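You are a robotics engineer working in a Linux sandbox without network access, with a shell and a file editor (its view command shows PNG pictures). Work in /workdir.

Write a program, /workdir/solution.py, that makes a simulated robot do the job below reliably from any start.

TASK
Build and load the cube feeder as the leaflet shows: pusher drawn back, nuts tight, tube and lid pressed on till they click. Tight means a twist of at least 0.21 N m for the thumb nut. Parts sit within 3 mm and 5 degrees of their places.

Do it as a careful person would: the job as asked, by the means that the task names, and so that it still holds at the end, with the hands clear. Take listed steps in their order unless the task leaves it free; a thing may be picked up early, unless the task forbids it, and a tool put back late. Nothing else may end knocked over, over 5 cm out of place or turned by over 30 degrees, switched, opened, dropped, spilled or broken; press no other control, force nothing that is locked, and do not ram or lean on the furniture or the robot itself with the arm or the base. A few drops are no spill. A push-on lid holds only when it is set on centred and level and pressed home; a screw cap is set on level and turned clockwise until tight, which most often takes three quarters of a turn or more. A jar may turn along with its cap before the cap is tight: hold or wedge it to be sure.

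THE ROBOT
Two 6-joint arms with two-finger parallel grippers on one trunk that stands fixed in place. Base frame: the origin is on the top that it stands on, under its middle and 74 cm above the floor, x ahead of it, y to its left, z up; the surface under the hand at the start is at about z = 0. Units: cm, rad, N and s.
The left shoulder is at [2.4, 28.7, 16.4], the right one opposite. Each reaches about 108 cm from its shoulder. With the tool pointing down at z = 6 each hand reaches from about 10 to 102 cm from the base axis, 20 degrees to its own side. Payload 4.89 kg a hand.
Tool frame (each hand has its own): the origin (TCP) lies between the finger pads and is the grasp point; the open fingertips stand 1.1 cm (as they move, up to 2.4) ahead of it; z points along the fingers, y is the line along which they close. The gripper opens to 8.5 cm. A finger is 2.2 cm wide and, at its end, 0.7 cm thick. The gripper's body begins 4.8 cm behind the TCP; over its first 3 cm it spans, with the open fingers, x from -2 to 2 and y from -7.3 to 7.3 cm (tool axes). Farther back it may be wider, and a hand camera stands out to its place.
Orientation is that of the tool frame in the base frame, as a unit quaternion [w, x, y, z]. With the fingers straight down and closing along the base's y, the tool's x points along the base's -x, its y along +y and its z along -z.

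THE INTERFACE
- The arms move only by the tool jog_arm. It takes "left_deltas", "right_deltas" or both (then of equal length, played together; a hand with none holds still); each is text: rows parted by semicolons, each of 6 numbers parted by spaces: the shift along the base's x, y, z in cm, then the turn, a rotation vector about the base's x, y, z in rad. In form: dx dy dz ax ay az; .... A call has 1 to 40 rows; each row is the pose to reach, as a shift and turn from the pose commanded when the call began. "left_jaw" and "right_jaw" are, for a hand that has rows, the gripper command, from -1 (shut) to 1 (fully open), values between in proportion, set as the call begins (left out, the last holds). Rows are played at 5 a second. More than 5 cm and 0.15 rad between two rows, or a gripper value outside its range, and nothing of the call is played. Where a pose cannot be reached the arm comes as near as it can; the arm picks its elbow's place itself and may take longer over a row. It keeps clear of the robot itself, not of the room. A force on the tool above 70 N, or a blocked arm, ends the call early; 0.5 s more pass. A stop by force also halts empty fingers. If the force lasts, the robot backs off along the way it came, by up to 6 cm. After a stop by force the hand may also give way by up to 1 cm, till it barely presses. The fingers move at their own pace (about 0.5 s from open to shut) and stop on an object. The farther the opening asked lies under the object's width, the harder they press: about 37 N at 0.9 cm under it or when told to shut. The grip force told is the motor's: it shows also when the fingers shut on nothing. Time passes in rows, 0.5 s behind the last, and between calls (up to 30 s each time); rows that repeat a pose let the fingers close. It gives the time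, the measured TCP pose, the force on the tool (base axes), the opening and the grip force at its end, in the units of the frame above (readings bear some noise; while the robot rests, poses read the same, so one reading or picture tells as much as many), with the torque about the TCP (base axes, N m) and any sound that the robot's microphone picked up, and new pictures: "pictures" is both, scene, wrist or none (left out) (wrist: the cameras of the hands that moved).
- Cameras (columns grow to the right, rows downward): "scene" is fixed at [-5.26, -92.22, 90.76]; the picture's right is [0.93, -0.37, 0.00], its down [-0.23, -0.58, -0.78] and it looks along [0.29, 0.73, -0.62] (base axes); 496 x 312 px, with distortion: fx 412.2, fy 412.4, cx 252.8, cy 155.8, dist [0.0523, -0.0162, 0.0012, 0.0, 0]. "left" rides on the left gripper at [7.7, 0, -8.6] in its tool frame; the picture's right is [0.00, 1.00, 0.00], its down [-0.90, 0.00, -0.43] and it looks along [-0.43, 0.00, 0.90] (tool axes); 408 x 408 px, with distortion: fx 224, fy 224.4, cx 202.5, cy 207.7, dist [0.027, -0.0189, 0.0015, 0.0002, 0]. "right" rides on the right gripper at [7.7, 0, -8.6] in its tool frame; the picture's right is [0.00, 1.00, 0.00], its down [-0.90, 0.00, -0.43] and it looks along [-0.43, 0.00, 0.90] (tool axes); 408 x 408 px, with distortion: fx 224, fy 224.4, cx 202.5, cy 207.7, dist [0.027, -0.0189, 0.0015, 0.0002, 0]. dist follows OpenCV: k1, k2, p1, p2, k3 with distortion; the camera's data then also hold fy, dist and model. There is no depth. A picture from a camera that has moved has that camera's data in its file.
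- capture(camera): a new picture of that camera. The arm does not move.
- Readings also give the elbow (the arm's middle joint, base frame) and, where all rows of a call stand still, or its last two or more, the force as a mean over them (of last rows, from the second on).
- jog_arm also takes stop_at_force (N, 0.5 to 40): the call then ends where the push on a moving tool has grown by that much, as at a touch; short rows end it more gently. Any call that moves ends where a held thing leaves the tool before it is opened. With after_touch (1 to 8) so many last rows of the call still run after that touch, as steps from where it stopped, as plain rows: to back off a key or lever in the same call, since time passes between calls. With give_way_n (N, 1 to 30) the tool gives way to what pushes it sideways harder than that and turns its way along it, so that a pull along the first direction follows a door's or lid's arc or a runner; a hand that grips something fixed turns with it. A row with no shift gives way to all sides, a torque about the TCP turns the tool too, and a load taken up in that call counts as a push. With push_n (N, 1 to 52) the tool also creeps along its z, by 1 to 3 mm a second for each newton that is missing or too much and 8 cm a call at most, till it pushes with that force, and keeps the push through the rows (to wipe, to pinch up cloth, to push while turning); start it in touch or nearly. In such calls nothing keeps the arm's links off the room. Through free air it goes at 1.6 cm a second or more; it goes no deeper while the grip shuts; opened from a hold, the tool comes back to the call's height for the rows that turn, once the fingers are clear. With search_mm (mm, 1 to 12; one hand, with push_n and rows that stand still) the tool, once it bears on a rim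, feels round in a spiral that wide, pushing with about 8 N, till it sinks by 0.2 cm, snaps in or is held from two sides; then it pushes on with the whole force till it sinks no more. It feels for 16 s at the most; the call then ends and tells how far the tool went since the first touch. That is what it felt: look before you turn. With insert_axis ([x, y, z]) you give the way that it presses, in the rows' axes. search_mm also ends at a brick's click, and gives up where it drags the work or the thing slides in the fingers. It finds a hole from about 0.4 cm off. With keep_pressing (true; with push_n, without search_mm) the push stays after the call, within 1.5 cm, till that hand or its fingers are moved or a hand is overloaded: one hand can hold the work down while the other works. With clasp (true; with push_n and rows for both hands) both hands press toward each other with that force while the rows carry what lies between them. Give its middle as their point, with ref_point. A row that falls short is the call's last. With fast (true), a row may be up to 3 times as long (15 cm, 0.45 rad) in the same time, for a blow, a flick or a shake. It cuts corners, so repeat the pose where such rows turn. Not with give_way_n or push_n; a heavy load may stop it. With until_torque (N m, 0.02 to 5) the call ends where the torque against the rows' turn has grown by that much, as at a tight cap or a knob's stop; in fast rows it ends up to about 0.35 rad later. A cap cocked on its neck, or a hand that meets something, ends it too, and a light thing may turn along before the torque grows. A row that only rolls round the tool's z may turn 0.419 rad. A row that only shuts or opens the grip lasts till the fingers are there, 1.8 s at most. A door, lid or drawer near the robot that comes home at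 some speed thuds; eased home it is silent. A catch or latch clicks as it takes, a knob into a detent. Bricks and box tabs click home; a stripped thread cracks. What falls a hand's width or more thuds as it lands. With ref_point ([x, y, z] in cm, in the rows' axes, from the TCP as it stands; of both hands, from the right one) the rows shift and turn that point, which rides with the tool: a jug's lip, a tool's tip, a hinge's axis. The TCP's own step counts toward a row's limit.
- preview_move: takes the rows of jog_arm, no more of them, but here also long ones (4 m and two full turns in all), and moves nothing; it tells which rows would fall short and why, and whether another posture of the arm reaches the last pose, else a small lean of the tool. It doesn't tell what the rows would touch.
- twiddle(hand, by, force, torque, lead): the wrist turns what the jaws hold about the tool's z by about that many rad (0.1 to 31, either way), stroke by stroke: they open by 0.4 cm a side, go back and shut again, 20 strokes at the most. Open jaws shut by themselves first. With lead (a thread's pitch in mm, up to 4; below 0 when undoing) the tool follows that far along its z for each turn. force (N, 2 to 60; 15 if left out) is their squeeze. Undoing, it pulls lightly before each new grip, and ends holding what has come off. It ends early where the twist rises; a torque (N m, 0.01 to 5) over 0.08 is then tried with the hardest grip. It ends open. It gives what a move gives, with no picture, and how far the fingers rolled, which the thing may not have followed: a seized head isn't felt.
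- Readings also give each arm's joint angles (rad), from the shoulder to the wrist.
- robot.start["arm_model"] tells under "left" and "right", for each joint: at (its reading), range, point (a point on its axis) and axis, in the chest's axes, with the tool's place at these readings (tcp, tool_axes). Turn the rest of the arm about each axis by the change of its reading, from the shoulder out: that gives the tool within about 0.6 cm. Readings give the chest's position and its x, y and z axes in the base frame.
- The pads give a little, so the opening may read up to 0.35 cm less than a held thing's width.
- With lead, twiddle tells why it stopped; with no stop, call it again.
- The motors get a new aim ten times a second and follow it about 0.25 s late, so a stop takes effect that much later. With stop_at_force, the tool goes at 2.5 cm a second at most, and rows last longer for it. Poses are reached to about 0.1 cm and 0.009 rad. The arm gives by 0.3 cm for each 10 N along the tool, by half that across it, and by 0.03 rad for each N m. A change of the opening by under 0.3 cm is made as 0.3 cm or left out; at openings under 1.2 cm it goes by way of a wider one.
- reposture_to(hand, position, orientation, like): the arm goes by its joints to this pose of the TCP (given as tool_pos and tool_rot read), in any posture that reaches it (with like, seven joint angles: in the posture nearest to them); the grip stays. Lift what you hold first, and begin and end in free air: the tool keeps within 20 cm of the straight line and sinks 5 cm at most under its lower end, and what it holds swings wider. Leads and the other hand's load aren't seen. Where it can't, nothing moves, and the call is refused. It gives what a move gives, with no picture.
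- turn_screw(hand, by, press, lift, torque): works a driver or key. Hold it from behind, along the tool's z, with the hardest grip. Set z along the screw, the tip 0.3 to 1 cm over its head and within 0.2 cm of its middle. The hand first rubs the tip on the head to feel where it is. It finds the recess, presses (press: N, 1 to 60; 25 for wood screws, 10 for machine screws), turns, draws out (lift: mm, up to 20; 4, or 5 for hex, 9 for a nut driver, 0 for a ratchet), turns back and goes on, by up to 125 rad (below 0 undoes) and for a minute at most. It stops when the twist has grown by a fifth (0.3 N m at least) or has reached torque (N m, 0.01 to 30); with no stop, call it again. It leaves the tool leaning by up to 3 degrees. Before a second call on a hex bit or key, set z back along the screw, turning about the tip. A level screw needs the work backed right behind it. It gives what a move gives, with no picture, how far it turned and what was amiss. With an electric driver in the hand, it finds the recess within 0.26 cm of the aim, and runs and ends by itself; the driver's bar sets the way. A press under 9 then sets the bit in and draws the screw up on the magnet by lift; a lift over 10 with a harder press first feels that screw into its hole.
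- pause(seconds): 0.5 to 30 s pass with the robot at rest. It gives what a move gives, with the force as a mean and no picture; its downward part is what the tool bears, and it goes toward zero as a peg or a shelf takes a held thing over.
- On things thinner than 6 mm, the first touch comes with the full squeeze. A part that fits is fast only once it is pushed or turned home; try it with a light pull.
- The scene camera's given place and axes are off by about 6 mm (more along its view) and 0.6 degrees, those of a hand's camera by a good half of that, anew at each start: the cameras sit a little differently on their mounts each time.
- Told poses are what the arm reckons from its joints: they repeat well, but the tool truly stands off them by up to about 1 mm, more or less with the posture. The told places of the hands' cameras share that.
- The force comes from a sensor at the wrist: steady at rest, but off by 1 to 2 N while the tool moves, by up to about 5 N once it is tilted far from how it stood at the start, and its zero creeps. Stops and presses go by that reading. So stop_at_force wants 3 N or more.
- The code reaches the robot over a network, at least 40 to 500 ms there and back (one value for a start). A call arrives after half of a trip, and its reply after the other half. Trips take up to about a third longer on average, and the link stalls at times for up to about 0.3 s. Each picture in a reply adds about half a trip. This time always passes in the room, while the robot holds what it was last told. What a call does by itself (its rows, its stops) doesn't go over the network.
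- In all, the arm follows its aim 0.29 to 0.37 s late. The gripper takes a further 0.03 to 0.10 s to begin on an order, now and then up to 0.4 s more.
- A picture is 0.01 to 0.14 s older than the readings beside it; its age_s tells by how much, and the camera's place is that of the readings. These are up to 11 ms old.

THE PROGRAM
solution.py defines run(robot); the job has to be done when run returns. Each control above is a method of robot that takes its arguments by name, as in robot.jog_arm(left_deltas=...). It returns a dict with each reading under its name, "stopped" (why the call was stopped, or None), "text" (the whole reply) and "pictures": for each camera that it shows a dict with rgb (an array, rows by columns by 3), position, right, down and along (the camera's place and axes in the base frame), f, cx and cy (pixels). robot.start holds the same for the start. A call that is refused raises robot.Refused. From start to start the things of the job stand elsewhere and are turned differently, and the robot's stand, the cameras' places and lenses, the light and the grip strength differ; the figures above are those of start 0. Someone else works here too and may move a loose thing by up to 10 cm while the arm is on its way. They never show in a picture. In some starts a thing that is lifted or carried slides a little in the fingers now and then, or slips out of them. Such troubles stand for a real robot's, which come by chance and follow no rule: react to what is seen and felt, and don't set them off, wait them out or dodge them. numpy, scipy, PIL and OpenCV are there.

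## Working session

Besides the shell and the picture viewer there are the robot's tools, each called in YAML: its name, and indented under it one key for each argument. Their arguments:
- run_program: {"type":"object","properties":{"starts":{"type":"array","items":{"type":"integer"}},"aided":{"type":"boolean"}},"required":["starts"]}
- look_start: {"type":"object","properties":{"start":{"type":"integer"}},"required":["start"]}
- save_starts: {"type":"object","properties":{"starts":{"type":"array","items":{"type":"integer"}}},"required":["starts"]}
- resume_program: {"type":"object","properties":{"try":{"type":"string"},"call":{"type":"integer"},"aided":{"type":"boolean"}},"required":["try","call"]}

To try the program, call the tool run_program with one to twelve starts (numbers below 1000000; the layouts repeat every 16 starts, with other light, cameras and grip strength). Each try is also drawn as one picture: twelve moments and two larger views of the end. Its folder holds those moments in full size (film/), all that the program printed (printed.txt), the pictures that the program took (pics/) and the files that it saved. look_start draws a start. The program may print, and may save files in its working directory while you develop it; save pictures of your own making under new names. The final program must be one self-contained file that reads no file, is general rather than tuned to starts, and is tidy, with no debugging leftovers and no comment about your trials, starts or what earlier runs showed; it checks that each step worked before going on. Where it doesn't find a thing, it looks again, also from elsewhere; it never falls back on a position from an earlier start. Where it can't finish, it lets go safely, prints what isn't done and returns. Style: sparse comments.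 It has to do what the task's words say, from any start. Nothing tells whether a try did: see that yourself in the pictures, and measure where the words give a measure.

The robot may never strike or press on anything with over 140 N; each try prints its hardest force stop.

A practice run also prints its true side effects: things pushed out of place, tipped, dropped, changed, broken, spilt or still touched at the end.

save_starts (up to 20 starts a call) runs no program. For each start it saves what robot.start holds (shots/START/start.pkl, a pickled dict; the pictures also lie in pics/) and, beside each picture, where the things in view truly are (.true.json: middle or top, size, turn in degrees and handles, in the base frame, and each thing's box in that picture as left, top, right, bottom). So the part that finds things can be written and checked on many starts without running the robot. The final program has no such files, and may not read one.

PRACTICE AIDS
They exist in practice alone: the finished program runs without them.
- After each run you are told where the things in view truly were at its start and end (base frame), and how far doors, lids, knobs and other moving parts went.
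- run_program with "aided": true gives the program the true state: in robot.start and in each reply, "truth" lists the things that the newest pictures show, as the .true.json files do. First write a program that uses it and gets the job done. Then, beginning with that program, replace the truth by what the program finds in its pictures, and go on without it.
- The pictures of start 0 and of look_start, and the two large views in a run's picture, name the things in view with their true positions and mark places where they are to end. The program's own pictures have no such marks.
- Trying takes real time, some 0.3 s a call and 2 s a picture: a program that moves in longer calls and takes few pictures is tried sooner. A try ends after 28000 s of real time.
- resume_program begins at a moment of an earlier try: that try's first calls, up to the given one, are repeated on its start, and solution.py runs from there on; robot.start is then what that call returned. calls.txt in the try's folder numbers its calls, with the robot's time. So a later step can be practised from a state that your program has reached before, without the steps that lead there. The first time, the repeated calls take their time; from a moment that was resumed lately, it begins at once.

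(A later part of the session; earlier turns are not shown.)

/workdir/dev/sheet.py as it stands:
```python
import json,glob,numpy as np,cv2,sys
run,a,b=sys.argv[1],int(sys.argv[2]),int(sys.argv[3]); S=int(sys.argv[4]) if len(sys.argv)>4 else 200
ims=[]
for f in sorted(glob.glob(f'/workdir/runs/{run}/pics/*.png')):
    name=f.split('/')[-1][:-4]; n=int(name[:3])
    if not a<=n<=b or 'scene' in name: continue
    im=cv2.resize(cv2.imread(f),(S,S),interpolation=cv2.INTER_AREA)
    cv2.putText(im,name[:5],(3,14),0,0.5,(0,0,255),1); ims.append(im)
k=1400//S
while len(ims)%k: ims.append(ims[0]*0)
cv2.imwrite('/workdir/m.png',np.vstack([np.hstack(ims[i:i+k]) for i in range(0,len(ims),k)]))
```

run_program:
  starts: [177,171,176]

```text
start 177: the program ran to its end; ended at 849 s after 367 calls; force stops 0; side effects: none; picture: runs/057_start177/film.png
truly, at the start (base frame, cm): feeder base middle [37.0, -10.0, 3.8], turned -90.0 degrees; pusher middle [28.8, 9.8, 3.7], turned 129.0 degrees; bridge plate middle [29.8, 20.3, 1.8], turned 139.0 degrees; test cube middle [30.4, -22.2, 2.5], turned -120.0 degrees; test cube middle [44.0, -21.6, 2.5], turned 99.0 degrees; test cube middle [32.6, -28.6, 2.5], turned -6.0 degrees; thumb nut middle [24.7, -3.0, 2.0], turned -82.0 degrees; thumb nut middle [45.7, -7.7, 2.0], turned 11.0 degrees; cube tube middle [47.4, -15.7, 4.5], turned 27.0 degrees; tube lid middle [51.1, -36.2, 2.1], turned 14.0 degrees; feeder leaflet middle [63.0, -10.0, 13.3], turned -90.0 degrees; blue plug middle [54.2, 27.7, 0.7], turned -15.0 degrees; blue plug middle [50.8, 27.7, 0.7], turned -176.0 degrees; green plug middle [47.2, 27.7, 0.7], turned -5.0 degrees; green plug middle [43.7, 27.7, 0.7], turned -64.0 degrees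; white plug middle [40.2, 27.7, 0.7], turned -5.0 degrees
truly, at the end (base frame, cm): feeder base middle [37.0, -9.9, 3.8], turned -90.0 degrees; pusher middle [37.0, -6.0, 4.7], turned -90.0 degrees; bridge plate middle [37.0, -11.1, 5.8], turned 90.0 degrees; test cube middle [37.0, -11.2, 3.5], turned -179.0 degrees; test cube middle [37.0, -11.0, 6.0], turned 0.0 degrees; test cube middle [37.0, -11.1, 8.4], turned 0.0 degrees; thumb nut middle [33.0, -11.1, 6.4], turned -136.0 degrees; thumb nut middle [41.0, -11.1, 6.4], turned -103.0 degrees; cube tube middle [37.0, -11.1, 9.0], turned 1.0 degrees; tube lid middle [37.0, -11.1, 12.8], turned 1.0 degrees; white lead middle [38.5, 39.5, 0.2]; green lead middle [45.5, 39.5, 0.2]; red lead middle [31.5, 39.5, 0.2]; blue lead middle [52.5, 39.5, 0.2]; white plug middle [40.2, 27.7, 0.7], turned -5.0 degrees; white plug middle [36.7, 27.7, 0.7], turned -64.0 degrees
Setback: the red cube had shifted toward the outlet.
Setback: the red cube had shifted toward the outlet.
The feeder is built and loaded.

start 171: the program ran to its end; ended at 809 s after 418 calls; force stops 0; side effects: none; picture: runs/057_start171/film.png
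truly, at the start (base frame, cm): feeder base middle [24.2, -2.1, 3.7], turned -170.0 degrees; pusher middle [35.0, 10.0, 3.7], turned 139.0 degrees; bridge plate middle [33.3, 22.9, 2.1], turned 159.0 degrees; test cube middle [40.4, -36.2, 1.3], turned -26.0 degrees; test cube middle [37.7, -16.5, 2.5], turned -175.0 degrees; test cube middle [24.1, -29.8, 2.5], turned 170.0 degrees; thumb nut middle [41.6, 24.0, 1.0], turned 71.0 degrees; thumb nut middle [39.1, 1.8, 2.0], turned -179.0 degrees; cube tube middle [44.7, -4.9, 4.5], turned 82.0 degrees; tube lid middle [38.2, -27.8, 2.5], turned -95.0 degrees; feeder leaflet middle [58.2, -5.1, 13.3], turned -90.0 degrees; blue plug middle [49.2, 32.7, 0.7], turned -15.0 degrees; blue plug middle [45.8, 32.7, 0.7], turned -176.0 degrees; green plug middle [42.2, 32.7, 0.7], turned -5.0 degrees; green plug middle [38.8, 32.7, 0.7], turned -64.0 degrees; white plug middle [35.2, 32.7, 0.7], turned -5.0 degrees
truly, at the end (base frame, cm): feeder base middle [24.1, -1.7, 3.7], turned -171.0 degrees; pusher middle [27.9, -1.2, 4.7], turned -172.0 degrees; bridge plate middle [22.9, -1.9, 5.7], turned -171.0 degrees; test cube middle [23.1, -2.0, 5.8], turned -171.0 degrees; test cube middle [22.8, -1.9, 8.3], turned -83.0 degrees; thumb nut middle [22.3, 2.0, 6.3], turned 54.0 degrees; thumb nut middle [23.5, -5.9, 6.3], turned 145.0 degrees; cube tube middle [22.8, -1.9, 8.9], turned 99.0 degrees; tube lid middle [22.8, -1.9, 12.7], turned -81.0 degrees; blue lead middle [47.5, 44.5, 0.2]; green plug middle [38.8, 32.7, 0.7], turned -64.0 degrees; green plug middle [42.2, 32.7, 0.7], turned -5.0 degrees; white plug middle [35.2, 32.7, 0.7], turned -5.0 degrees; blue plug middle [45.8, 32.7, 0.7], turned -176.0 degrees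; white plug middle [31.8, 32.7, 0.7], turned -64.0 degrees; red lead middle [26.5, 44.5, 0.2]
Setback: the left arm was stopped: stopped in row 10 (left hand): the held thing left the tool; the commanded pose is now the measured one.
Setback: the green cube did not go in.
Setback: the red cube had shifted toward the outlet.
The feeder is built and loaded.

start 176: the program ran to its end; ended at 712 s after 352 calls; force stops 0; side effects: none; picture: runs/057_start176/film.png
truly, at the start (base frame, cm): feeder base middle [37.6, -0.9, 3.8], turned -92.0 degrees; pusher middle [35.8, 15.8, 3.7], turned 96.0 degrees; bridge plate middle [26.9, 4.2, 2.1], turned -175.0 degrees; test cube middle [53.2, -26.0, 1.3], turned 178.0 degrees; test cube middle [45.4, -21.3, 2.5], turned 41.0 degrees; test cube middle [24.8, -16.1, 2.5], turned 78.0 degrees; thumb nut middle [27.5, 15.7, 2.0], turned -2.0 degrees; thumb nut middle [26.8, 22.3, 2.0], turned 45.0 degrees; cube tube middle [48.9, -3.5, 4.5], turned -125.0 degrees; tube lid middle [30.5, -26.4, 2.5], turned -29.0 degrees; feeder leaflet middle [63.1, 2.7, 13.3], turned -90.0 degrees; blue plug middle [54.2, 37.7, 0.7], turned -15.0 degrees; blue plug middle [50.8, 37.7, 0.7], turned -176.0 degrees; green plug middle [47.2, 37.7, 0.7], turned -5.0 degrees; feeder kit board middle [37.6, -0.9, 0.6], turned -92.0 degrees; green plug middle [43.8, 37.7, 0.7], turned -64.0 degrees
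truly, at the end (base frame, cm): feeder base middle [37.5, -0.9, 3.8], turned -93.0 degrees; pusher middle [37.7, 3.0, 4.7], turned -93.0 degrees; bridge plate middle [37.4, -2.1, 5.8], turned -93.0 degrees; test cube middle [37.4, -2.2, 3.5], turned 56.0 degrees; test cube middle [37.6, -2.0, 6.0], turned -3.0 degrees; thumb nut middle [33.5, -1.9, 6.4], turned -77.0 degrees; thumb nut middle [41.5, -2.3, 6.4], turned 13.0 degrees; cube tube middle [37.4, -2.1, 9.0], turned -93.0 degrees; tube lid middle [37.4, -2.1, 12.8], turned -4.0 degrees; green t-shirt middle [34.0, -54.3, 2.5], its own corners (two of the hem, then the upper outer ends) [[37.8, -55.8, 0.2], [33.7, -50.9, 3.9], [31.8, -43.6, 1.8], [39.2, -64.8, 0.1]], the middle of its top edge [22.1, -49.0, 0.5], 23% lying open; white plug middle [40.2, 37.7, 0.7], turned -5.0 degrees; white plug middle [36.8, 37.7, 0.7], turned -64.0 degrees; green plug middle [43.8, 37.7, 0.7], turned -64.0 degrees; white lead middle [38.5, 49.4, 0.2]; green lead middle [45.5, 49.4, 0.2]; red plug middle [33.2, 37.7, 0.7], turned -4.0 degrees
Setback: the red cube lies askew before the pusher.
The feeder is built and loaded.
```

```bash
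cd /workdir/dev && grep -n "stroke\|wrenched\|started\|lowered\|pressed\|TROUBLE\|calibrated\|confirm\|leant" ../runs/057_start171/log.txt | cut -d: -f2- | cut -c1-150 | head -80
```

```text
[c20 v8 37s] calibrated right [0.82 0.77 0.74 0.76 0.78] [-0.057  0.426 -0.859] [-0.27  0.06  0.15] 0.9999 [24.3  -2.01  1.2 ] [   1.58   -0.28 -170.0
[c31 v13 64s] calibrated left [0.81 0.8  0.82 0.78 0.8 ] [0.046 0.062 0.095] [-0.13  0.15  0.11] 1.0 [24.17 -2.01  1.2 ] [   1.58   -0.07 -170.22]
[c48 v18 115s] lowered [ 0.03 -0.04  1.22] [-0.2  0.   1. ]
[c49 v18 117s] pressed {} [ 0.03 -0.04  1.2 ] [-0.5  1.7  5.8]
[c50 v18 120s] pressed {'search_mm': 3} [0.07 0.02 0.18] [0.5 0.2 0.9]
[c58 v20 129s] confirm pusher 0.82 0.87 [0.07 0.01 0.  ] [0.  0.4]
[c75 v25 160s] lowered [-0.01  0.04  1.71] [ 0.3 -0.3 -1.8]
[c76 v25 162s] pressed {} [0.01 0.   0.97] [-1.8  1.5  8.3]
[c77 v25 166s] pressed {'search_mm': 3} [-0.11  0.05  0.09] [ 0.4 -0.4  0.2]
[c83 v27 173s] confirm bridge 0.76 0.85 [ 0.04 -0.01  0.06] [0.1 0.1]
[c101 v32 209s] lowered [ 0.08 -0.04  0.39] [ 0.2 -0.3 -0.5]
[c102 v32 211s] pressed {} [ 0.09 -0.04  0.34] [-0.6  0.7  4.9]
[c103 v32 215s] pressed {'search_mm': 3} [-0.1  -0.08  0.22] [-2.6 -1.4 -1.4]
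[c104 v32 219s] started [-0.11 -0.07  0.76] [-3.4 -1.4  2.1]
[c106 v32 229s] stroke [-0.03 -0.03 -0.17] [-2.1 -3.1 -0.7] 0.01 2.88 5.8 5.8
[c108 v32 240s] stroke [-0.06 -0.01 -0.04] [ 0.3 -1.3 -0.4] -0.0 2.88 5.8 11.5
[c110 v32 251s] stroke [-0.01  0.   -0.06] [-3.2 -2.3  0.1] 0.04 2.91 5.8 17.3
[c112 v32 262s] stroke [-0.01 -0.04 -0.06] [ 0.2 -0.2 -0.1] 0.04 2.88 5.8 23.0
[c114 v32 271s] stroke [-0.01  0.08 -0.04] [1.5 1.9 0.3] -0.14 2.91 5.2 28.2
[c123 v32 283s] wrenched 0.02 [0.13 0.27 0.32] [-3.7 -2.6  1. ] 2.88
[c130 v34 292s] confirm first nut 0.87 0.85 [ 0.02 -0.01  0.11] [0.3 1. ]
[c158 v42 345s] TROUBLE Trouble('the left arm was stopped: stopped in row 10 (left hand): the held thing left the tool; the commanded pose is now the 
[c182 v49 382s] lowered [-0.02  0.08 -0.09] [-0.3  0.1 -0.3]
[c183 v49 386s] started [0.07 0.01 0.45] [-0.1  0.4 -0.3]
[c185 v49 396s] stroke [-0.06  0.   -0.22] [-0.4 -0.5 -4.8] 0.05 2.88 5.7 5.7
[c187 v49 407s] stroke [-0.02  0.02 -0.03] [-2.4  1.4 -0.8] 0.04 2.91 5.8 11.5
[c189 v49 417s] stroke [-0.    0.02 -0.03] [ 0.3 -0.9 -1.3] 0.02 2.91 5.8 17.3
[c191 v49 426s] stroke [-0.04  0.01 -0.03] [-0.3  0.5  0. ] 0.02 2.91 5.8 23.0
[c193 v49 438s] stroke [-0.02  0.01 -0.16] [-1.2  0.7 -1. ] -0.09 2.91 5.7 28.7
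[c205 v49 453s] wrenched 0.01 [0.09 0.19 0.22 0.34] [-1.  -0.4 -0.7] 2.94
[c212 v51 464s] confirm second nut 0.84 0.85 [-0.   0.   0.1] [0.5 0.6]
[c230 v56 500s] lowered [0.01 0.01 0.18] [-0.2  0.8  2.5]
[c231 v56 503s] pressed home [ 0.02 -0.    0.06] [-3.2 -3.3 23. ]
[c238 v58 511s] confirm tube 0.79 0.75 [ 0.05 -0.    0.13] [ 0.4 -0. ]
[c242 v60 516s] confirm pusher 0.81 0.75 [ 0.15  0.   -0.  ] [ 0.  -0.5]
[c266 v67 553s] confirm red cube 0.99 0.2
[c291 v74 589s] confirm yellow cube 0.98 -0.0
[c310 v80 624s] lowered [-0.01  0.02  0.37] [-0.1  0.7  2.1]
[c311 v80 626s] pressed {} [ 0.05 -0.04  0.37] [0.  0.3 3.6]
[c312 v80 635s] pressed {'search_mm': 3} [ 0.37 -0.33  0.39] [-0.3  0.6  1.4]
[c313 v80 637s] lowered again [ 0.38 -0.3   0.38] [0.  1.2 1.9]
[c313 v80 637s] TROUBLE Trouble('the green cube did not go in')
[c324 v83 656s] confirm yellow cube 0.99 -0.0
[c341 v89 688s] lowered [0.02 0.03 0.01] [0.1 0.3 2.1]
[c350 v90 704s] TROUBLE Trouble('the red cube had shifted toward the outlet')
[c355 v92 714s] confirm yellow cube 0.98 0.1
[c382 v100 754s] confirm green cube 0.99 0.1
[c405 v106 789s] lowered [ 0.   -0.03  0.12] [-0.2  0.2  3.2]
[c406 v106 791s] pressed home [0.01 0.   0.  ] [-4.2 -4.9 24.9]
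[c413 v108 799s] confirm lid 0.64 0.87 [ 0.07 -0.03  0.12] [0.5 0.2]
[c417 v110 804s] confirm pusher 0.81 0.75 [ 0.12  0.01 -0.  ] [ 0.  -0.2]
```

```bash
cd /workdir/dev && python3 final.py && cp ../solution.py final_f.py
```

```text
2307 lines; long: []
once: [] [] []
```

run_program:
  starts: [182,183,184,185,186,187,188,189,190,191,192,193]

```text
start 182: the program ran to its end; ended at 735 s after 381 calls; force stops 0; side effects: none; picture: runs/058_start182/film.png
truly, at the start (base frame, cm): feeder base middle [32.9, 1.0, 3.8], turned 5.0 degrees; pusher middle [33.7, 28.5, 3.3], turned 94.0 degrees; bridge plate middle [23.9, 23.3, 2.1], turned 99.0 degrees; test cube middle [28.9, -28.3, 2.5], turned -95.0 degrees; test cube middle [44.7, -20.8, 2.5], turned -63.0 degrees; test cube middle [27.8, -22.2, 2.5], turned -162.0 degrees; thumb nut middle [34.6, 11.1, 2.0], turned -107.0 degrees; thumb nut middle [18.3, 4.0, 1.4], turned -103.0 degrees; cube tube middle [29.5, -10.4, 4.5], turned -91.0 degrees; tube lid middle [21.2, -12.2, 2.5], turned -19.0 degrees; blue plug middle [49.2, 37.7, 0.7], turned -15.0 degrees; blue plug middle [45.8, 37.7, 0.7], turned -176.0 degrees; green plug middle [42.2, 37.7, 0.7], turned -5.0 degrees; feeder leaflet middle [58.0, 0.0, 13.3], turned -90.0 degrees; green plug middle [38.8, 37.7, 0.7], turned -64.0 degrees; blue lead middle [47.5, 49.5, 0.2]
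truly, at the end (base frame, cm): feeder base middle [32.9, 1.1, 3.8], turned 5.0 degrees; pusher middle [29.1, 0.8, 4.7], turned 6.0 degrees; bridge plate middle [34.0, 1.2, 5.8], turned 5.0 degrees; test cube middle [34.0, 1.2, 6.0], turned -81.0 degrees; test cube middle [33.9, 1.3, 8.4], turned -176.0 degrees; thumb nut middle [33.7, 5.2, 6.4], turned 112.0 degrees; thumb nut middle [34.4, -2.8, 6.4], turned -104.0 degrees; cube tube middle [34.0, 1.2, 9.0], turned -85.0 degrees; tube lid middle [34.0, 1.2, 12.8], turned 5.0 degrees; green plug middle [38.8, 37.7, 0.7], turned -64.0 degrees; green plug middle [42.2, 37.7, 0.7], turned -5.0 degrees; green lead middle [40.5, 49.4, 0.2]; white plug middle [35.2, 37.7, 0.7], turned -5.0 degrees; blue plug middle [45.8, 37.7, 0.7], turned -176.0 degrees; white lead middle [33.5, 49.4, 0.2]; white plug middle [31.8, 37.7, 0.7], turned -64.0 degrees
The feeder is built and loaded.

start 183: the program ran to its end; ended at 938 s after 416 calls; force stops 0; side effects: none; picture: runs/058_start183/film.png
truly, at the start (base frame, cm): feeder base middle [42.4, -5.4, 3.8], turned -5.0 degrees; pusher middle [42.4, 21.8, 3.7], turned 83.0 degrees; bridge plate middle [23.5, 1.5, 2.0], turned 175.0 degrees; test cube middle [22.1, -30.2, 1.3], turned -3.0 degrees; test cube middle [34.8, -22.6, 2.5], turned 73.0 degrees; test cube middle [28.3, -11.6, 2.5], turned -170.0 degrees; thumb nut middle [27.7, 25.5, 0.8], turned 50.0 degrees; thumb nut middle [36.2, 26.4, 0.8], turned -37.0 degrees; cube tube middle [47.2, -17.4, 4.5], turned -42.0 degrees; tube lid middle [43.7, -31.8, 2.5], turned -146.0 degrees; blue plug middle [54.2, 32.7, 0.7], turned -15.0 degrees; blue plug middle [50.8, 32.7, 0.7],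 turned -176.0 degrees; feeder leaflet middle [62.7, -5.4, 13.3], turned -90.0 degrees; green plug middle [47.2, 32.7, 0.7], turned -5.0 degrees; green plug middle [43.7, 32.7, 0.7], turned -64.0 degrees; white plug middle [40.2, 32.7, 0.7], turned -5.0 degrees
truly, at the end (base frame, cm): feeder base middle [42.4, -5.3, 3.8], turned -4.0 degrees; pusher middle [38.5, -5.0, 4.7], turned -4.0 degrees; bridge plate middle [43.5, -5.4, 5.8], turned 176.0 degrees; test cube middle [43.6, -5.6, 3.5], turned -4.0 degrees; test cube middle [43.6, -5.3, 6.0], turned -5.0 degrees; thumb nut middle [43.2, -9.4, 6.4], turned 12.0 degrees; thumb nut middle [43.9, -1.4, 6.4], turned -20.0 degrees; cube tube middle [43.5, -5.4, 9.0], turned -5.0 degrees; tube lid middle [43.5, -5.4, 12.8], turned 175.0 degrees; white lead middle [38.5, 44.5, 0.2]; green lead middle [45.5, 44.5, 0.2]; red lead middle [31.5, 44.5, 0.2]; white plug middle [40.2, 32.7, 0.7], turned -5.0 degrees; white plug middle [36.7, 32.7, 0.7], turned -64.0 degrees; green plug middle [43.7, 32.7, 0.7], turned -64.0 degrees; green t-shirt middle [34.0, -59.3, 2.5], its own corners (two of the hem, then the upper outer ends) [[37.8, -60.8, 0.2], [33.8, -55.9, 3.9], [31.8, -48.6, 1.8], [39.2, -69.8, 0.1]], the middle of its top edge [22.1, -54.0, 0.5], 23% lying open
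Setback: the second nut has moved.
Setback: the red cube had shifted toward the outlet.
The feeder is built and loaded.

start 184: the program ran to its end; ended at 964 s after 400 calls; force stops 0; side effects: none; picture: runs/058_start184/film.png
truly, at the start (base frame, cm): feeder base middle [33.5, 0.4, 3.8], turned -19.0 degrees; pusher middle [32.9, 32.8, 1.4], turned 161.0 degrees; bridge plate middle [45.8, 26.3, 2.1], turned 68.0 degrees; test cube middle [36.5, -26.7, 2.5], turned -135.0 degrees; test cube middle [34.0, -14.5, 2.5], turned -98.0 degrees; test cube middle [49.6, -26.7, 2.5], turned 72.0 degrees; thumb nut middle [23.1, 21.7, 1.3], turned -74.0 degrees; thumb nut middle [45.2, 16.5, 2.0], turned 75.0 degrees; cube tube middle [49.2, -8.2, 4.5], turned -175.0 degrees; tube lid middle [23.2, -21.8, 2.3], turned -59.0 degrees; feeder leaflet middle [63.3, 1.2, 13.3], turned -91.0 degrees; blue plug middle [54.2, 37.7, 0.7], turned -15.0 degrees; blue plug middle [50.8, 37.7, 0.7], turned -176.0 degrees; green plug middle [47.2, 37.7, 0.7], turned -5.0 degrees; feeder kit board middle [37.0, 0.0, 0.6], turned -90.0 degrees; green plug middle [43.8, 37.7, 0.7], turned -64.0 degrees
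truly, at the end (base frame, cm): feeder base middle [33.4, 0.5, 3.8], turned -18.0 degrees; pusher middle [29.7, 1.8, 4.7], turned -18.0 degrees; bridge plate middle [34.5, 0.1, 5.8], turned 162.0 degrees; test cube middle [34.5, 0.1, 3.5], turned 161.0 degrees; test cube middle [34.4, 0.2, 6.0], turned -109.0 degrees; test cube middle [34.5, 0.1, 8.4], turned 67.0 degrees; thumb nut middle [33.3, -3.7, 6.4], turned -127.0 degrees; thumb nut middle [35.8, 3.9, 6.4], turned 23.0 degrees; cube tube middle [34.5, 0.1, 9.0], turned 162.0 degrees; tube lid middle [34.5, 0.1, 12.8], turned -108.0 degrees; green t-shirt middle [34.0, -54.3, 2.5], its own corners (two of the hem, then the upper outer ends) [[37.8, -55.8, 0.2], [33.7, -50.9, 3.9], [31.8, -43.6, 1.8], [39.2, -64.8, 0.1]], the middle of its top edge [22.1, -49.0, 0.5], 23% lying open; white plug middle [40.2, 37.7, 0.7], turned -4.0 degrees; white plug middle [36.8, 37.7, 0.7], turned -167.0 degrees; green plug middle [43.8, 37.7, 0.7], turned -64.0 degrees; white lead middle [38.5, 49.5, 0.2]; red plug middle [33.2, 37.7, 0.7], turned -4.0 degrees
Setback: the bridge did not go in.
Setback: the tube is not where it was.
The feeder is built and loaded.

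start 185: the program ran to its end; ended at 829 s after 390 calls; force stops 0; side effects: none; picture: runs/058_start185/film.png
truly, at the start (base frame, cm): feeder base middle [37.0, -5.0, 3.8], turned -90.0 degrees; pusher middle [37.7, 25.8, 3.2], turned 83.0 degrees; bridge plate middle [35.5, 11.0, 2.1], turned 148.0 degrees; test cube middle [48.4, -27.2, 2.5], turned 175.0 degrees; test cube middle [36.4, -22.4, 2.5], turned 88.0 degrees; test cube middle [28.8, -27.8, 2.5], turned -169.0 degrees; thumb nut middle [27.8, -4.1, 2.0], turned -48.0 degrees; thumb nut middle [45.1, 14.4, 2.0], turned -131.0 degrees; cube tube middle [47.9, -18.7, 4.5], turned -8.0 degrees; tube lid middle [22.6, -12.5, 2.1], turned -180.0 degrees; feeder leaflet middle [62.5, -5.6, 13.3], turned -92.0 degrees; blue plug middle [54.2, 32.7, 0.7], turned -15.0 degrees; blue plug middle [50.8, 32.7, 0.7], turned -176.0 degrees; green plug middle [47.2, 32.7, 0.7], turned -5.0 degrees; green plug middle [43.8, 32.7, 0.7], turned -64.0 degrees; white plug middle [40.2, 32.7, 0.7], turned -5.0 degrees
truly, at the end (base frame, cm): feeder base middle [37.0, -4.9, 3.8], turned -90.0 degrees; pusher middle [37.0, -1.1, 4.7], turned -90.0 degrees; bridge plate middle [37.0, -6.1, 5.8], turned -90.0 degrees; test cube middle [36.9, -6.2, 3.5], turned -180.0 degrees; test cube middle [37.1, -6.2, 6.0], turned 91.0 degrees; test cube middle [37.1, -6.1, 8.4], turned -180.0 degrees; thumb nut middle [41.0, -6.1, 6.4], turned -106.0 degrees; thumb nut middle [33.0, -6.1, 6.4], turned 166.0 degrees; cube tube middle [37.0, -6.1, 9.0], turned 0.0 degrees; tube lid middle [37.0, -6.1, 12.8], turned -179.0 degrees; white lead middle [38.5, 44.4, 0.2]; green lead middle [45.5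, 44.4, 0.2]; red lead middle [31.5, 44.5, 0.2]; white plug middle [40.2, 32.7, 0.7], turned -5.0 degrees; white plug middle [36.8, 32.7, 0.7], turned -64.0 degrees; green plug middle [43.8, 32.7, 0.7], turned -64.0 degrees
Setback: the red cube lies askew before the pusher.
Setback: the pusher lies where it cannot be taken.
The feeder is built and loaded.

start 186: the program ran to its end; ended at 752 s after 395 calls; force stops 0; side effects: none; picture: runs/058_start186/film.png
truly, at the start (base frame, cm): feeder base middle [37.0, -5.0, 3.8], turned -90.0 degrees; pusher middle [41.1, 8.3, 3.7], turned -8.0 degrees; bridge plate middle [27.9, 17.1, 2.1], turned -109.0 degrees; test cube middle [23.6, -35.1, 1.3], turned -125.0 degrees; test cube middle [38.0, -22.4, 2.5], turned -81.0 degrees; test cube middle [27.3, -17.9, 2.5], turned -5.0 degrees; thumb nut middle [26.0, 7.9, 2.0], turned -17.0 degrees; thumb nut middle [41.6, 24.0, 1.2], turned 27.0 degrees; cube tube middle [49.6, -10.1, 4.5], turned 173.0 degrees; tube lid middle [28.8, -28.4, 2.5], turned -93.0 degrees; feeder leaflet middle [63.0, -5.0, 13.3], turned -90.0 degrees; blue plug middle [54.2, 32.7, 0.7], turned -15.0 degrees; blue plug middle [50.8, 32.7, 0.7], turned -176.0 degrees; green plug middle [47.2, 32.7, 0.7], turned -5.0 degrees; green plug middle [43.7, 32.7, 0.7], turned -64.0 degrees; white plug middle [40.2, 32.7, 0.7], turned -5.0 degrees
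truly, at the end (base frame, cm): feeder base middle [36.9, -4.9, 3.8], turned -90.0 degrees; pusher middle [36.9, -1.0, 4.7], turned -91.0 degrees; bridge plate middle [36.9, -6.1, 5.8], turned -91.0 degrees; test cube middle [37.0, -6.1, 3.5], turned 148.0 degrees; test cube middle [36.8, -6.0, 6.0], turned -92.0 degrees; test cube middle [37.0, -6.1, 8.4], turned -1.0 degrees; thumb nut middle [40.9, -6.1, 6.4], turned -74.0 degrees; thumb nut middle [32.9, -6.1, 6.4], turned -17.0 degrees; cube tube middle [36.9, -6.1, 9.0], turned 179.0 degrees; tube lid middle [36.9, -6.1, 12.8], turned -90.0 degrees; white lead middle [38.5, 44.5, 0.2]; green lead middle [45.5, 44.5, 0.2]; red lead middle [31.5, 44.5, 0.2]; white plug middle [40.2, 32.7, 0.7], turned -5.0 degrees; white plug middle [36.7, 32.7, 0.7], turned -64.0 degrees; green plug middle [43.7, 32.7, 0.7], turned -64.0 degrees
Setback: the red cube lies askew before the pusher.
Setback: the red cube had shifted toward the outlet.
The feeder is built and loaded.

start 187: the program ran to its end; ended at 698 s after 343 calls; force stops 0; side effects: none; picture: runs/058_start187/film.png
truly, at the start (base frame, cm): feeder base middle [24.2, -2.1, 3.7], turned -170.0 degrees; pusher middle [35.0, 10.0, 3.7], turned 139.0 degrees; bridge plate middle [33.3, 22.9, 2.1], turned 159.0 degrees; test cube middle [40.4, -36.2, 1.3], turned -26.0 degrees; test cube middle [37.7, -16.5, 2.5], turned -175.0 degrees; test cube middle [24.1, -29.8, 2.5], turned 170.0 degrees; thumb nut middle [41.6, 24.0, 1.0], turned 71.0 degrees; thumb nut middle [39.1, 1.8, 2.0], turned -179.0 degrees; cube tube middle [44.7, -4.9, 4.5], turned 82.0 degrees; tube lid middle [38.2, -27.8, 2.5], turned -95.0 degrees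; feeder leaflet middle [58.2, -5.1, 13.3], turned -90.0 degrees; blue plug middle [49.2, 32.7, 0.7], turned -15.0 degrees; blue plug middle [45.8, 32.7, 0.7], turned -176.0 degrees; green plug middle [42.2, 32.7, 0.7], turned -5.0 degrees; feeder kit board middle [32.0, -5.0, 0.6], turned -90.0 degrees; green plug middle [38.8, 32.7, 0.7], turned -64.0 degrees
truly, at the end (base frame, cm): feeder base middle [24.2, -1.9, 3.7], turned -171.0 degrees; pusher middle [27.9, -1.2, 4.7], turned -170.0 degrees; bridge plate middle [23.1, -2.0, 5.7], turned -171.0 degrees; thumb nut middle [22.3, 1.9, 6.3], turned 25.0 degrees; thumb nut middle [23.6, -6.0, 6.3], turned 142.0 degrees; cube tube middle [23.0, -2.0, 8.9], turned 99.0 degrees; tube lid middle [22.9, -2.0, 12.7], turned -81.0 degrees; green lead middle [40.5, 44.4, 0.2]; white lead middle [33.5, 44.4, 0.2]; blue lead middle [47.5, 44.5, 0.2]; green plug middle [38.8, 32.7, 0.7], turned -64.0 degrees; green plug middle [42.2, 32.7, 0.7], turned -5.0 degrees; white plug middle [35.2, 32.7, 0.7], turned -5.0 degrees; blue plug middle [45.8, 32.7, 0.7], turned -176.0 degrees; white plug middle [31.8, 32.7, 0.7], turned -64.0 degrees; red lead middle [26.5, 44.5, 0.2]
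The feeder is built and loaded.

start 188: the program ran to its end; ended at 672 s after 321 calls; force stops 0; side effects: none; picture: runs/058_start188/film.png
truly, at the start (base frame, cm): feeder base middle [40.2, -2.0, 3.8], turned 146.0 degrees; pusher middle [45.3, 22.2, 3.7], turned 123.0 degrees; bridge plate middle [27.1, 27.7, 2.1], turned -118.0 degrees; test cube middle [20.1, -12.8, 1.3], turned -139.0 degrees; test cube middle [41.7, -20.0, 2.5], turned 111.0 degrees; test cube middle [24.7, -3.9, 2.5], turned -77.0 degrees; thumb nut middle [26.9, 7.8, 2.0], turned 13.0 degrees; thumb nut middle [44.9, 13.7, 2.0], turned -167.0 degrees; cube tube middle [47.3, -15.5, 4.5], turned 160.0 degrees; tube lid middle [35.6, -26.0, 2.5], turned 18.0 degrees; feeder leaflet middle [62.4, 0.7, 13.3], turned -89.0 degrees; blue plug middle [54.2, 37.7, 0.7], turned -15.0 degrees; blue plug middle [50.8, 37.7, 0.7], turned -176.0 degrees; green plug middle [47.2, 37.7, 0.7], turned -5.0 degrees; green plug middle [43.8, 37.7, 0.7], turned -64.0 degrees; white plug middle [40.2, 37.7, 0.7], turned -5.0 degrees
truly, at the end (base frame, cm): feeder base middle [40.1, -1.8, 3.8], turned 146.0 degrees; pusher middle [43.3, -4.0, 4.7], turned 146.0 degrees; bridge plate middle [39.1, -1.2, 5.8], turned -34.0 degrees; test cube middle [39.2, -1.2, 6.0], turned 57.0 degrees; thumb nut middle [36.9, -4.4, 6.4], turned -22.0 degrees; thumb nut middle [41.4, 2.2, 6.4], turned 156.0 degrees; cube tube middle [39.1, -1.2, 9.0], turned 146.0 degrees; tube lid middle [39.1, -1.2, 12.8], turned -34.0 degrees; green t-shirt middle [34.0, -54.3, 2.5], its own corners (two of the hem, then the upper outer ends) [[37.8, -55.8, 0.2], [33.7, -50.9, 3.9], [31.8,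 -43.6, 1.8], [39.2, -64.8, 0.1]], the middle of its top edge [22.1, -49.0, 0.5], 23% lying open; white plug middle [40.2, 37.7, 0.7], turned -5.0 degrees; white plug middle [36.8, 37.7, 0.7], turned -64.0 degrees; green plug middle [43.8, 37.7, 0.7], turned -64.0 degrees; white lead middle [38.5, 49.4, 0.2]; red plug middle [33.2, 37.7, 0.7], turned -4.0 degrees; green lead middle [45.5, 49.4, 0.2]; green plug middle [47.2, 37.7, 0.7], turned -5.0 degrees
The feeder is built and loaded.

start 189: the program ran to its end; ended at 903 s after 368 calls; force stops 0; side effects: none; picture: runs/058_start189/film.png
truly, at the start (base frame, cm): feeder base middle [36.0, -15.8, 3.8], turned -90.0 degrees; pusher middle [43.3, -1.6, 3.7], turned 68.0 degrees; bridge plate middle [27.2, 14.4, 1.7], turned 113.0 degrees; test cube middle [36.6, -43.3, 2.5], turned 38.0 degrees; test cube middle [35.6, -31.0, 2.5], turned -122.0 degrees; thumb nut middle [45.1, -14.8, 2.0], turned 137.0 degrees; thumb nut middle [36.6, 2.8, 2.0], turned 157.0 degrees; cube tube middle [48.4, -25.7, 4.5], turned -151.0 degrees; tube lid middle [46.3, -38.5, 2.5], turned 34.0 degrees; feeder leaflet middle [62.5, -13.4, 13.3], turned -90.0 degrees; blue plug middle [54.2, 22.7, 0.7], turned -15.0 degrees; blue plug middle [50.8, 22.7, 0.7], turned -176.0 degrees; feeder kit board middle [36.0, -15.8, 0.6], turned -90.0 degrees; green plug middle [47.2, 22.7, 0.7], turned -5.0 degrees; green plug middle [43.8, 22.7, 0.7], turned -64.0 degrees; white plug middle [40.2, 22.7, 0.7], turned -5.0 degrees
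truly, at the end (base frame, cm): feeder base middle [36.0, -15.8, 3.8], turned -90.0 degrees; pusher middle [35.9, -11.9, 4.7], turned -90.0 degrees; bridge plate middle [36.0, -16.9, 5.8], turned 90.0 degrees; test cube middle [36.1, -16.9, 3.5], turned 0.0 degrees; test cube middle [36.1, -16.9, 6.0], turned -89.0 degrees; test cube middle [36.0, -17.1, 8.4], turned 1.0 degrees; thumb nut middle [32.0, -17.0, 6.4], turned 165.0 degrees; thumb nut middle [40.0, -17.0, 6.4], turned 106.0 degrees; cube tube middle [36.0, -16.9, 9.0], turned -179.0 degrees; tube lid middle [36.0, -16.9, 12.8], turned 0.0 degrees; white lead middle [38.5, 34.4, 0.2]; green lead middle [45.5, 34.4, 0.2]; red lead middle [31.5, 34.5, 0.2]; blue lead middle [52.5, 34.5, 0.2]; yellow lead middle [24.5, 34.4, 0.2]; white plug middle [40.2, 22.7, 0.7], turned -5.0 degrees
Setback: the pusher is not where it was.
The feeder is built and loaded.

start 190: the program ran to its end; ended at 787 s after 392 calls; force stops 0; side effects: none; picture: runs/058_start190/film.png
truly, at the start (base frame, cm): feeder base middle [38.3, -0.9, 3.8], turned 141.0 degrees; pusher middle [40.3, 14.4, 3.7], turned -158.0 degrees; bridge plate middle [26.8, 21.6, 2.1], turned 82.0 degrees; test cube middle [43.2, -28.6, 2.5], turned 25.0 degrees; test cube middle [33.9, -16.1, 2.5], turned -84.0 degrees; test cube middle [27.8, -34.2, 1.3], turned 38.0 degrees; thumb nut middle [24.4, -1.0, 2.0], turned -168.0 degrees; thumb nut middle [23.8, 6.5, 2.0], turned -77.0 degrees; cube tube middle [41.7, -14.6, 4.5], turned -106.0 degrees; tube lid middle [25.5, -25.2, 2.5], turned -119.0 degrees; feeder leaflet middle [60.4, -6.1, 13.3], turned -88.0 degrees; blue plug middle [54.2, 32.7, 0.7],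 turned -15.0 degrees; blue plug middle [50.8, 32.7, 0.7], turned -176.0 degrees; green plug middle [47.2, 32.7, 0.7], turned -5.0 degrees; green plug middle [43.8, 32.7, 0.7], turned -64.0 degrees; feeder kit board middle [34.2, -2.4, 0.6], turned -89.0 degrees
truly, at the end (base frame, cm): feeder base middle [38.2, -0.8, 3.8], turned 141.0 degrees; pusher middle [41.3, -3.3, 4.7], turned 141.0 degrees; bridge plate middle [37.3, -0.1, 5.8], turned 141.0 degrees; test cube middle [37.2, -0.1, 3.5], turned -39.0 degrees; test cube middle [37.3, -0.2, 6.0], turned -130.0 degrees; test cube middle [37.4, -0.1, 8.4], turned -40.0 degrees; thumb nut middle [39.8, 3.0, 6.4], turned 157.0 degrees; thumb nut middle [34.8, -3.2, 6.4], turned -114.0 degrees; cube tube middle [37.3, -0.1, 9.0], turned -130.0 degrees; tube lid middle [37.3, -0.1, 12.8], turned -130.0 degrees; green t-shirt middle [34.0, -59.3, 2.5], its own corners (two of the hem, then the upper outer ends) [[37.8, -60.8, 0.2], [33.7, -55.9, 3.9], [31.8, -48.6, 1.8], [39.2, -69.8, 0.1]], the middle of its top edge [22.1, -54.0, 0.5], 23% lying open
Setback: the bridge has moved.
Setback: the red cube had shifted toward the outlet.
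Setback: the red cube lies askew before the pusher.
Setback: the red cube had shifted toward the outlet.
The feeder is built and loaded.

start 191: the program ran to its end; ended at 792 s after 397 calls; force stops 0; side effects: none; picture: runs/058_start191/film.png
truly, at the start (base frame, cm): feeder base middle [37.0, -4.3, 3.8], turned -90.0 degrees; pusher middle [46.5, 14.6, 3.7], turned -26.0 degrees; bridge plate middle [28.7, 16.8, 2.1], turned -169.0 degrees; test cube middle [26.6, -29.1, 2.5], turned -24.0 degrees; test cube middle [45.6, -22.9, 2.5], turned 54.0 degrees; test cube middle [42.2, -30.5, 2.5], turned 40.0 degrees; thumb nut middle [25.2, 0.6, 2.0], turned 56.0 degrees; thumb nut middle [46.4, 7.0, 2.0], turned 44.0 degrees; cube tube middle [47.0, -2.5, 4.5], turned 71.0 degrees; tube lid middle [34.7, -33.5, 2.1], turned 0.0 degrees; blue plug middle [54.2, 32.7, 0.7], turned -15.0 degrees; feeder leaflet middle [63.0, -9.6, 13.3], turned -92.0 degrees; blue plug middle [50.8, 32.7, 0.7], turned -176.0 degrees; green plug middle [47.2, 32.7, 0.7], turned -5.0 degrees; green plug middle [43.7, 32.7, 0.7], turned -64.0 degrees; white plug middle [40.2, 32.7, 0.7], turned -5.0 degrees
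truly, at the end (base frame, cm): feeder base middle [37.0, -4.2, 3.8], turned -91.0 degrees; pusher middle [37.1, -0.3, 4.7], turned -91.0 degrees; bridge plate middle [37.0, -5.4, 5.8], turned -91.0 degrees; test cube middle [36.9, -5.4, 3.5], turned -1.0 degrees; test cube middle [37.1, -5.4, 6.0], turned 89.0 degrees; test cube middle [37.1, -5.3, 8.4], turned 0.0 degrees; thumb nut middle [41.0, -5.4, 6.4], turned 10.0 degrees; thumb nut middle [33.0, -5.3, 6.4], turned -73.0 degrees; cube tube middle [37.0, -5.4, 9.0], turned 89.0 degrees; tube lid middle [37.0, -5.4, 12.8], turned 0.0 degrees; white lead middle [38.5, 44.5, 0.2]; green lead middle [45.5, 44.5, 0.2]; red lead middle [31.5, 44.5, 0.2]; white plug middle [40.2, 32.7, 0.7], turned -5.0 degrees; white plug middle [36.7, 32.7, 0.7], turned -64.0 degrees; green plug middle [43.7, 32.7, 0.7], turned -64.0 degrees
Setback: the left arm was stopped: stopped in row 8 (left hand): the held thing left the tool; the commanded pose is now the measured one.
Setback: the left arm fell short of [37.   1.6 12.5].
Setback: the left arm cannot reach [37.1  1.5 12.5].
The feeder is built and loaded.

start 192: the program ran to its end; ended at 794 s after 346 calls; force stops 0; side effects: none; picture: runs/058_start192/film.png
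truly, at the start (base frame, cm): feeder base middle [37.6, -0.9, 3.8], turned -92.0 degrees; pusher middle [35.8, 15.8, 3.7], turned 96.0 degrees; bridge plate middle [26.9, 4.2, 2.1], turned -175.0 degrees; test cube middle [53.2, -26.0, 1.3], turned 178.0 degrees; test cube middle [45.4, -21.3, 2.5], turned 41.0 degrees; test cube middle [24.8, -16.1, 2.5], turned 78.0 degrees; thumb nut middle [27.5, 15.7, 2.0], turned -2.0 degrees; thumb nut middle [26.8, 22.3, 2.0], turned 45.0 degrees; cube tube middle [48.9, -3.5, 4.5], turned -125.0 degrees; tube lid middle [30.5, -26.4, 2.5], turned -29.0 degrees; feeder leaflet middle [63.1, 2.7, 13.3], turned -90.0 degrees; blue plug middle [54.2, 37.7, 0.7], turned -15.0 degrees; blue plug middle [50.8, 37.7, 0.7], turned -176.0 degrees; green plug middle [47.2, 37.7, 0.7], turned -5.0 degrees; feeder kit board middle [37.6, -0.9, 0.6], turned -92.0 degrees; green plug middle [43.8, 37.7, 0.7], turned -64.0 degrees
truly, at the end (base frame, cm): feeder base middle [37.6, -0.9, 3.8], turned -92.0 degrees; pusher middle [37.7, 2.9, 4.7], turned -93.0 degrees; bridge plate middle [37.5, -2.2, 5.8], turned -93.0 degrees; test cube middle [37.3, -2.2, 3.5], turned -28.0 degrees; test cube middle [37.4, -2.2, 6.0], turned -2.0 degrees; test cube middle [37.5, -2.2, 8.4], turned 87.0 degrees; thumb nut middle [33.5, -2.0, 6.4], turned -44.0 degrees; thumb nut middle [41.5, -2.3, 6.4], turned 7.0 degrees; cube tube middle [37.5, -2.2, 9.0], turned -92.0 degrees; tube lid middle [37.5, -2.2, 12.8], turned -3.0 degrees; green t-shirt middle [34.0, -54.3, 2.5], its own corners (two of the hem, then the upper outer ends) [[37.8, -55.8, 0.2], [33.7, -50.9, 3.9], [31.8, -43.6, 1.8], [39.2, -64.8, 0.1]], the middle of its top edge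 [22.1, -49.0, 0.5], 23% lying open; white plug middle [40.2, 37.7, 0.7], turned -5.0 degrees; white plug middle [36.8, 37.7, 0.7], turned -64.0 degrees; green plug middle [43.8, 37.7, 0.7], turned -64.0 degrees; white lead middle [38.5, 49.4, 0.2]; red plug middle [33.2, 37.7, 0.7], turned -4.0 degrees
Setback: the red cube lies askew before the pusher.
The feeder is built and loaded.

start 193: the program ran to its end; ended at 750 s after 368 calls; force stops 0; side effects: none; picture: runs/058_start193/film.png
truly, at the start (base frame, cm): feeder base middle [37.0, -10.0, 3.8], turned -90.0 degrees; pusher middle [28.8, 9.8, 3.7], turned 129.0 degrees; bridge plate middle [29.8, 20.3, 1.8], turned 139.0 degrees; test cube middle [30.4, -22.2, 2.5], turned -120.0 degrees; test cube middle [44.0, -21.6, 2.5], turned 99.0 degrees; test cube middle [32.6, -28.6, 2.5], turned -6.0 degrees; thumb nut middle [24.7, -3.0, 2.0], turned -82.0 degrees; thumb nut middle [45.7, -7.7, 2.0], turned 11.0 degrees; cube tube middle [47.4, -15.7, 4.5], turned 27.0 degrees; tube lid middle [51.1, -36.2, 2.1], turned 14.0 degrees; feeder leaflet middle [63.0, -10.0, 13.3], turned -90.0 degrees; blue plug middle [54.2, 27.7, 0.7], turned -15.0 degrees; blue plug middle [50.8, 27.7, 0.7], turned -176.0 degrees; green plug middle [47.2, 27.7, 0.7], turned -5.0 degrees; green plug middle [43.7, 27.7, 0.7], turned -64.0 degrees; white plug middle [40.2, 27.7, 0.7], turned -5.0 degrees
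truly, at the end (base frame, cm): feeder base middle [37.0, -9.7, 3.8], turned -90.0 degrees; pusher middle [36.9, -5.8, 4.7], turned -90.0 degrees; bridge plate middle [37.0, -10.9, 5.8], turned 90.0 degrees; test cube middle [36.9, -10.8, 3.5], turned -178.0 degrees; test cube middle [37.0, -10.9, 6.0], turned -1.0 degrees; test cube middle [36.9, -10.9, 8.4], turned -1.0 degrees; thumb nut middle [41.0, -10.9, 6.4], turned -78.0 degrees; thumb nut middle [33.0, -10.9, 6.4], turned -49.0 degrees; cube tube middle [37.0, -10.9, 9.0], turned -1.0 degrees; tube lid middle [37.0, -10.9, 12.8], turned 0.0 degrees; white lead middle [38.5, 39.5, 0.2]; green lead middle [45.5, 39.5, 0.2]; red lead middle [31.5, 39.5, 0.2]; blue lead middle [52.5, 39.5, 0.2]; white plug middle [40.2, 27.7, 0.7], turned -5.0 degrees; white plug middle [36.7, 27.7, 0.7], turned -64.0 degrees
Setback: the first nut has moved.
The feeder is built and loaded.
```

```bash
cd /workdir/dev && python3 sheet.py 058_start191 36 150 200; sed -n 38,100p ../runs/058_start191/calls.txt | awk '{printf "%s:%s%s ",$1,$2,substr($4,1,1)}'; grep -n "def cube_misfit" -A22 p2_vision.py; grep -n "def finger_solids" -A16 p1_geometry.py
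```

```text
38:93.2c 39:99.4j 40:99.5c 41:102.0j 42:103.4j 43:104.8j 44:106.2j 45:108.7j 46:109.9j 47:111.3j 48:114.7j 49:114.8c 50:116.8j 51:117.0c 52:120.4j 53:120.5c 54:123.3j 55:123.5c 56:125.4j 57:125.6c 58:131.0j 59:131.2c 60:134.1j 61:135.5j 62:136.9j 63:138.4j 64:142.8j 65:143.8j 66:145.1j 67:146.5j 68:149.1j 69:149.2c 70:151.0j 71:153.2j 72:154.6j 73:156.0j 74:161.4j 75:161.5c 76:165.3j 77:165.4c 78:167.4j 79:167.6c 80:177.4j 81:177.5c 82:180.1j 83:181.6j 84:183.1j 85:184.5j 86:185.7j 87:187.1j 88:188.8j 89:188.9c 90:194.0j 91:195.5j 92:196.9j 93:201.5j 94:201.6c 95:205.6j 96:205.7c 97:207.7j 98:207.9c 99:217.0j 100:217.2c 438:def cube_misfit(views, T, blockers):
439-    """How far ahead of T, aside and turned a cube lies, by its upper face; far ahead if its dimple is hidden."""
440-    spots = np.array(list(itertools.product(np.arange(-0.4, 1.1, 0.02), np.arange(-0.3, 0.31, 0.02), [0])))
441-    found = []
442-    for view in views:
443-        circles = [apply(T, spots[:, None] + circle(0, 0, r, CUBE_SIZE)) for r in (0.46, 0.27)]
444-        uvs = [view.project(X.reshape(-1, 3)).reshape(len(spots), -1, 2).astype(np.float32) for X in circles]
445-        ring, core = (cv2.remap(view.image.mean(2), uv, None, cv2.INTER_LINEAR) for uv in uvs)
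446-        contrast = np.sort(ring)[:, :4].mean(1) / core.mean(1)
447-        found.append((contrast.max(), spots[contrast.argmax()]))
448-    best = max(contrast for contrast, _ in found)
449-    if best < 1.3:
450-        return 1.7, 0.0, 0.0
451-    dimple = np.mean([spot for contrast, spot in found if contrast > 0.8 * best], 0)
452-    spread = (0.02, 0.02, 0.02, 1e-3, 1e-3, 0.2)
453-    fit = align(CUBE, T @ pose(dimple), views, (2.5, 2, 1.5, 1.2, 1.2), spread, blockers=blockers)
454-    note("misfit", round(best, 2), dimple[:2].round(2), round(np.degrees(yaw_of(inv(T) @ fit)), 1))
455-    return dimple[0], dimple[1], yaw_of(inv(T) @ fit)
456-
457-
458-def foot_misfit(view, T):
459-    """How far ahead of T and turned the red cube lies, by the foot of its front face; far back if that is hidden."""
460-    xs, ys = np.arange(-1.0, 2.0, 0.02), np.arange(-0.9, 0.91, 0.1)
289:def finger_solids(width):
290-    y, tip = width / 2, reach_of(width)
291-    out = []
292-    for s in (1, -1):
293-        out += [box(-1.1, 1.1, s * y, s * (y + 0.75), tip - 3.75, tip),
294-                box(-0.75, 0.75, s * (y + 0.7), s * (y + 1.45), tip - 4.5, tip - 1.2),
295-                box(-1.9, 1.9, s * y, s * (y + 2.0), tip - 6.5, tip - 3.9),
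296-                box(-1.4, 1.4, s * (y + 1.5), s * (y + 3.2), tip - 7.0, tip - 4.9)]
297-    return out
298-
299-
300-def skin(solid, step):
301-    low, high = solid.corners.min(0), solid.corners.max(0)
302-    axes = [np.linspace(a, b, int(np.ceil((b - a) / step)) + 1) for a, b in zip(low, high)]
303-    X = np.array(list(itertools.product(*axes)))
304-    return X[np.abs(solid.distance(X)) < 1e-6]
305-
```

View /workdir/m.png

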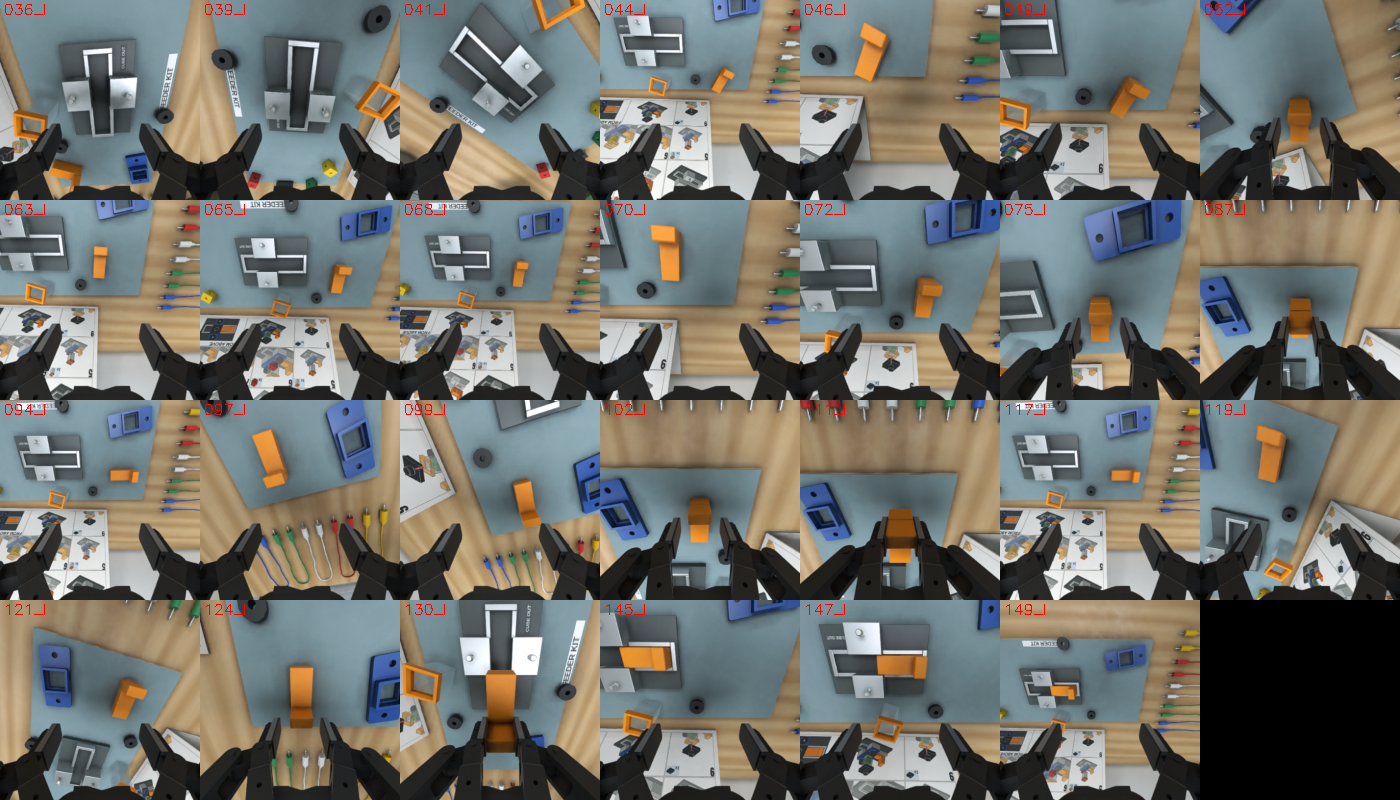

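```bash
cd /workdir/dev && cat > ../solution.py <<'E'
def run(robot):
    print('\n'.join(l for l in robot.start['text'].split('\n') if not l.startswith(('right_','chest'))))
    print(robot.start['arm_model']['left']['range'] if 'arm_model' in robot.start else '')
E
```

```text
(no output)
```

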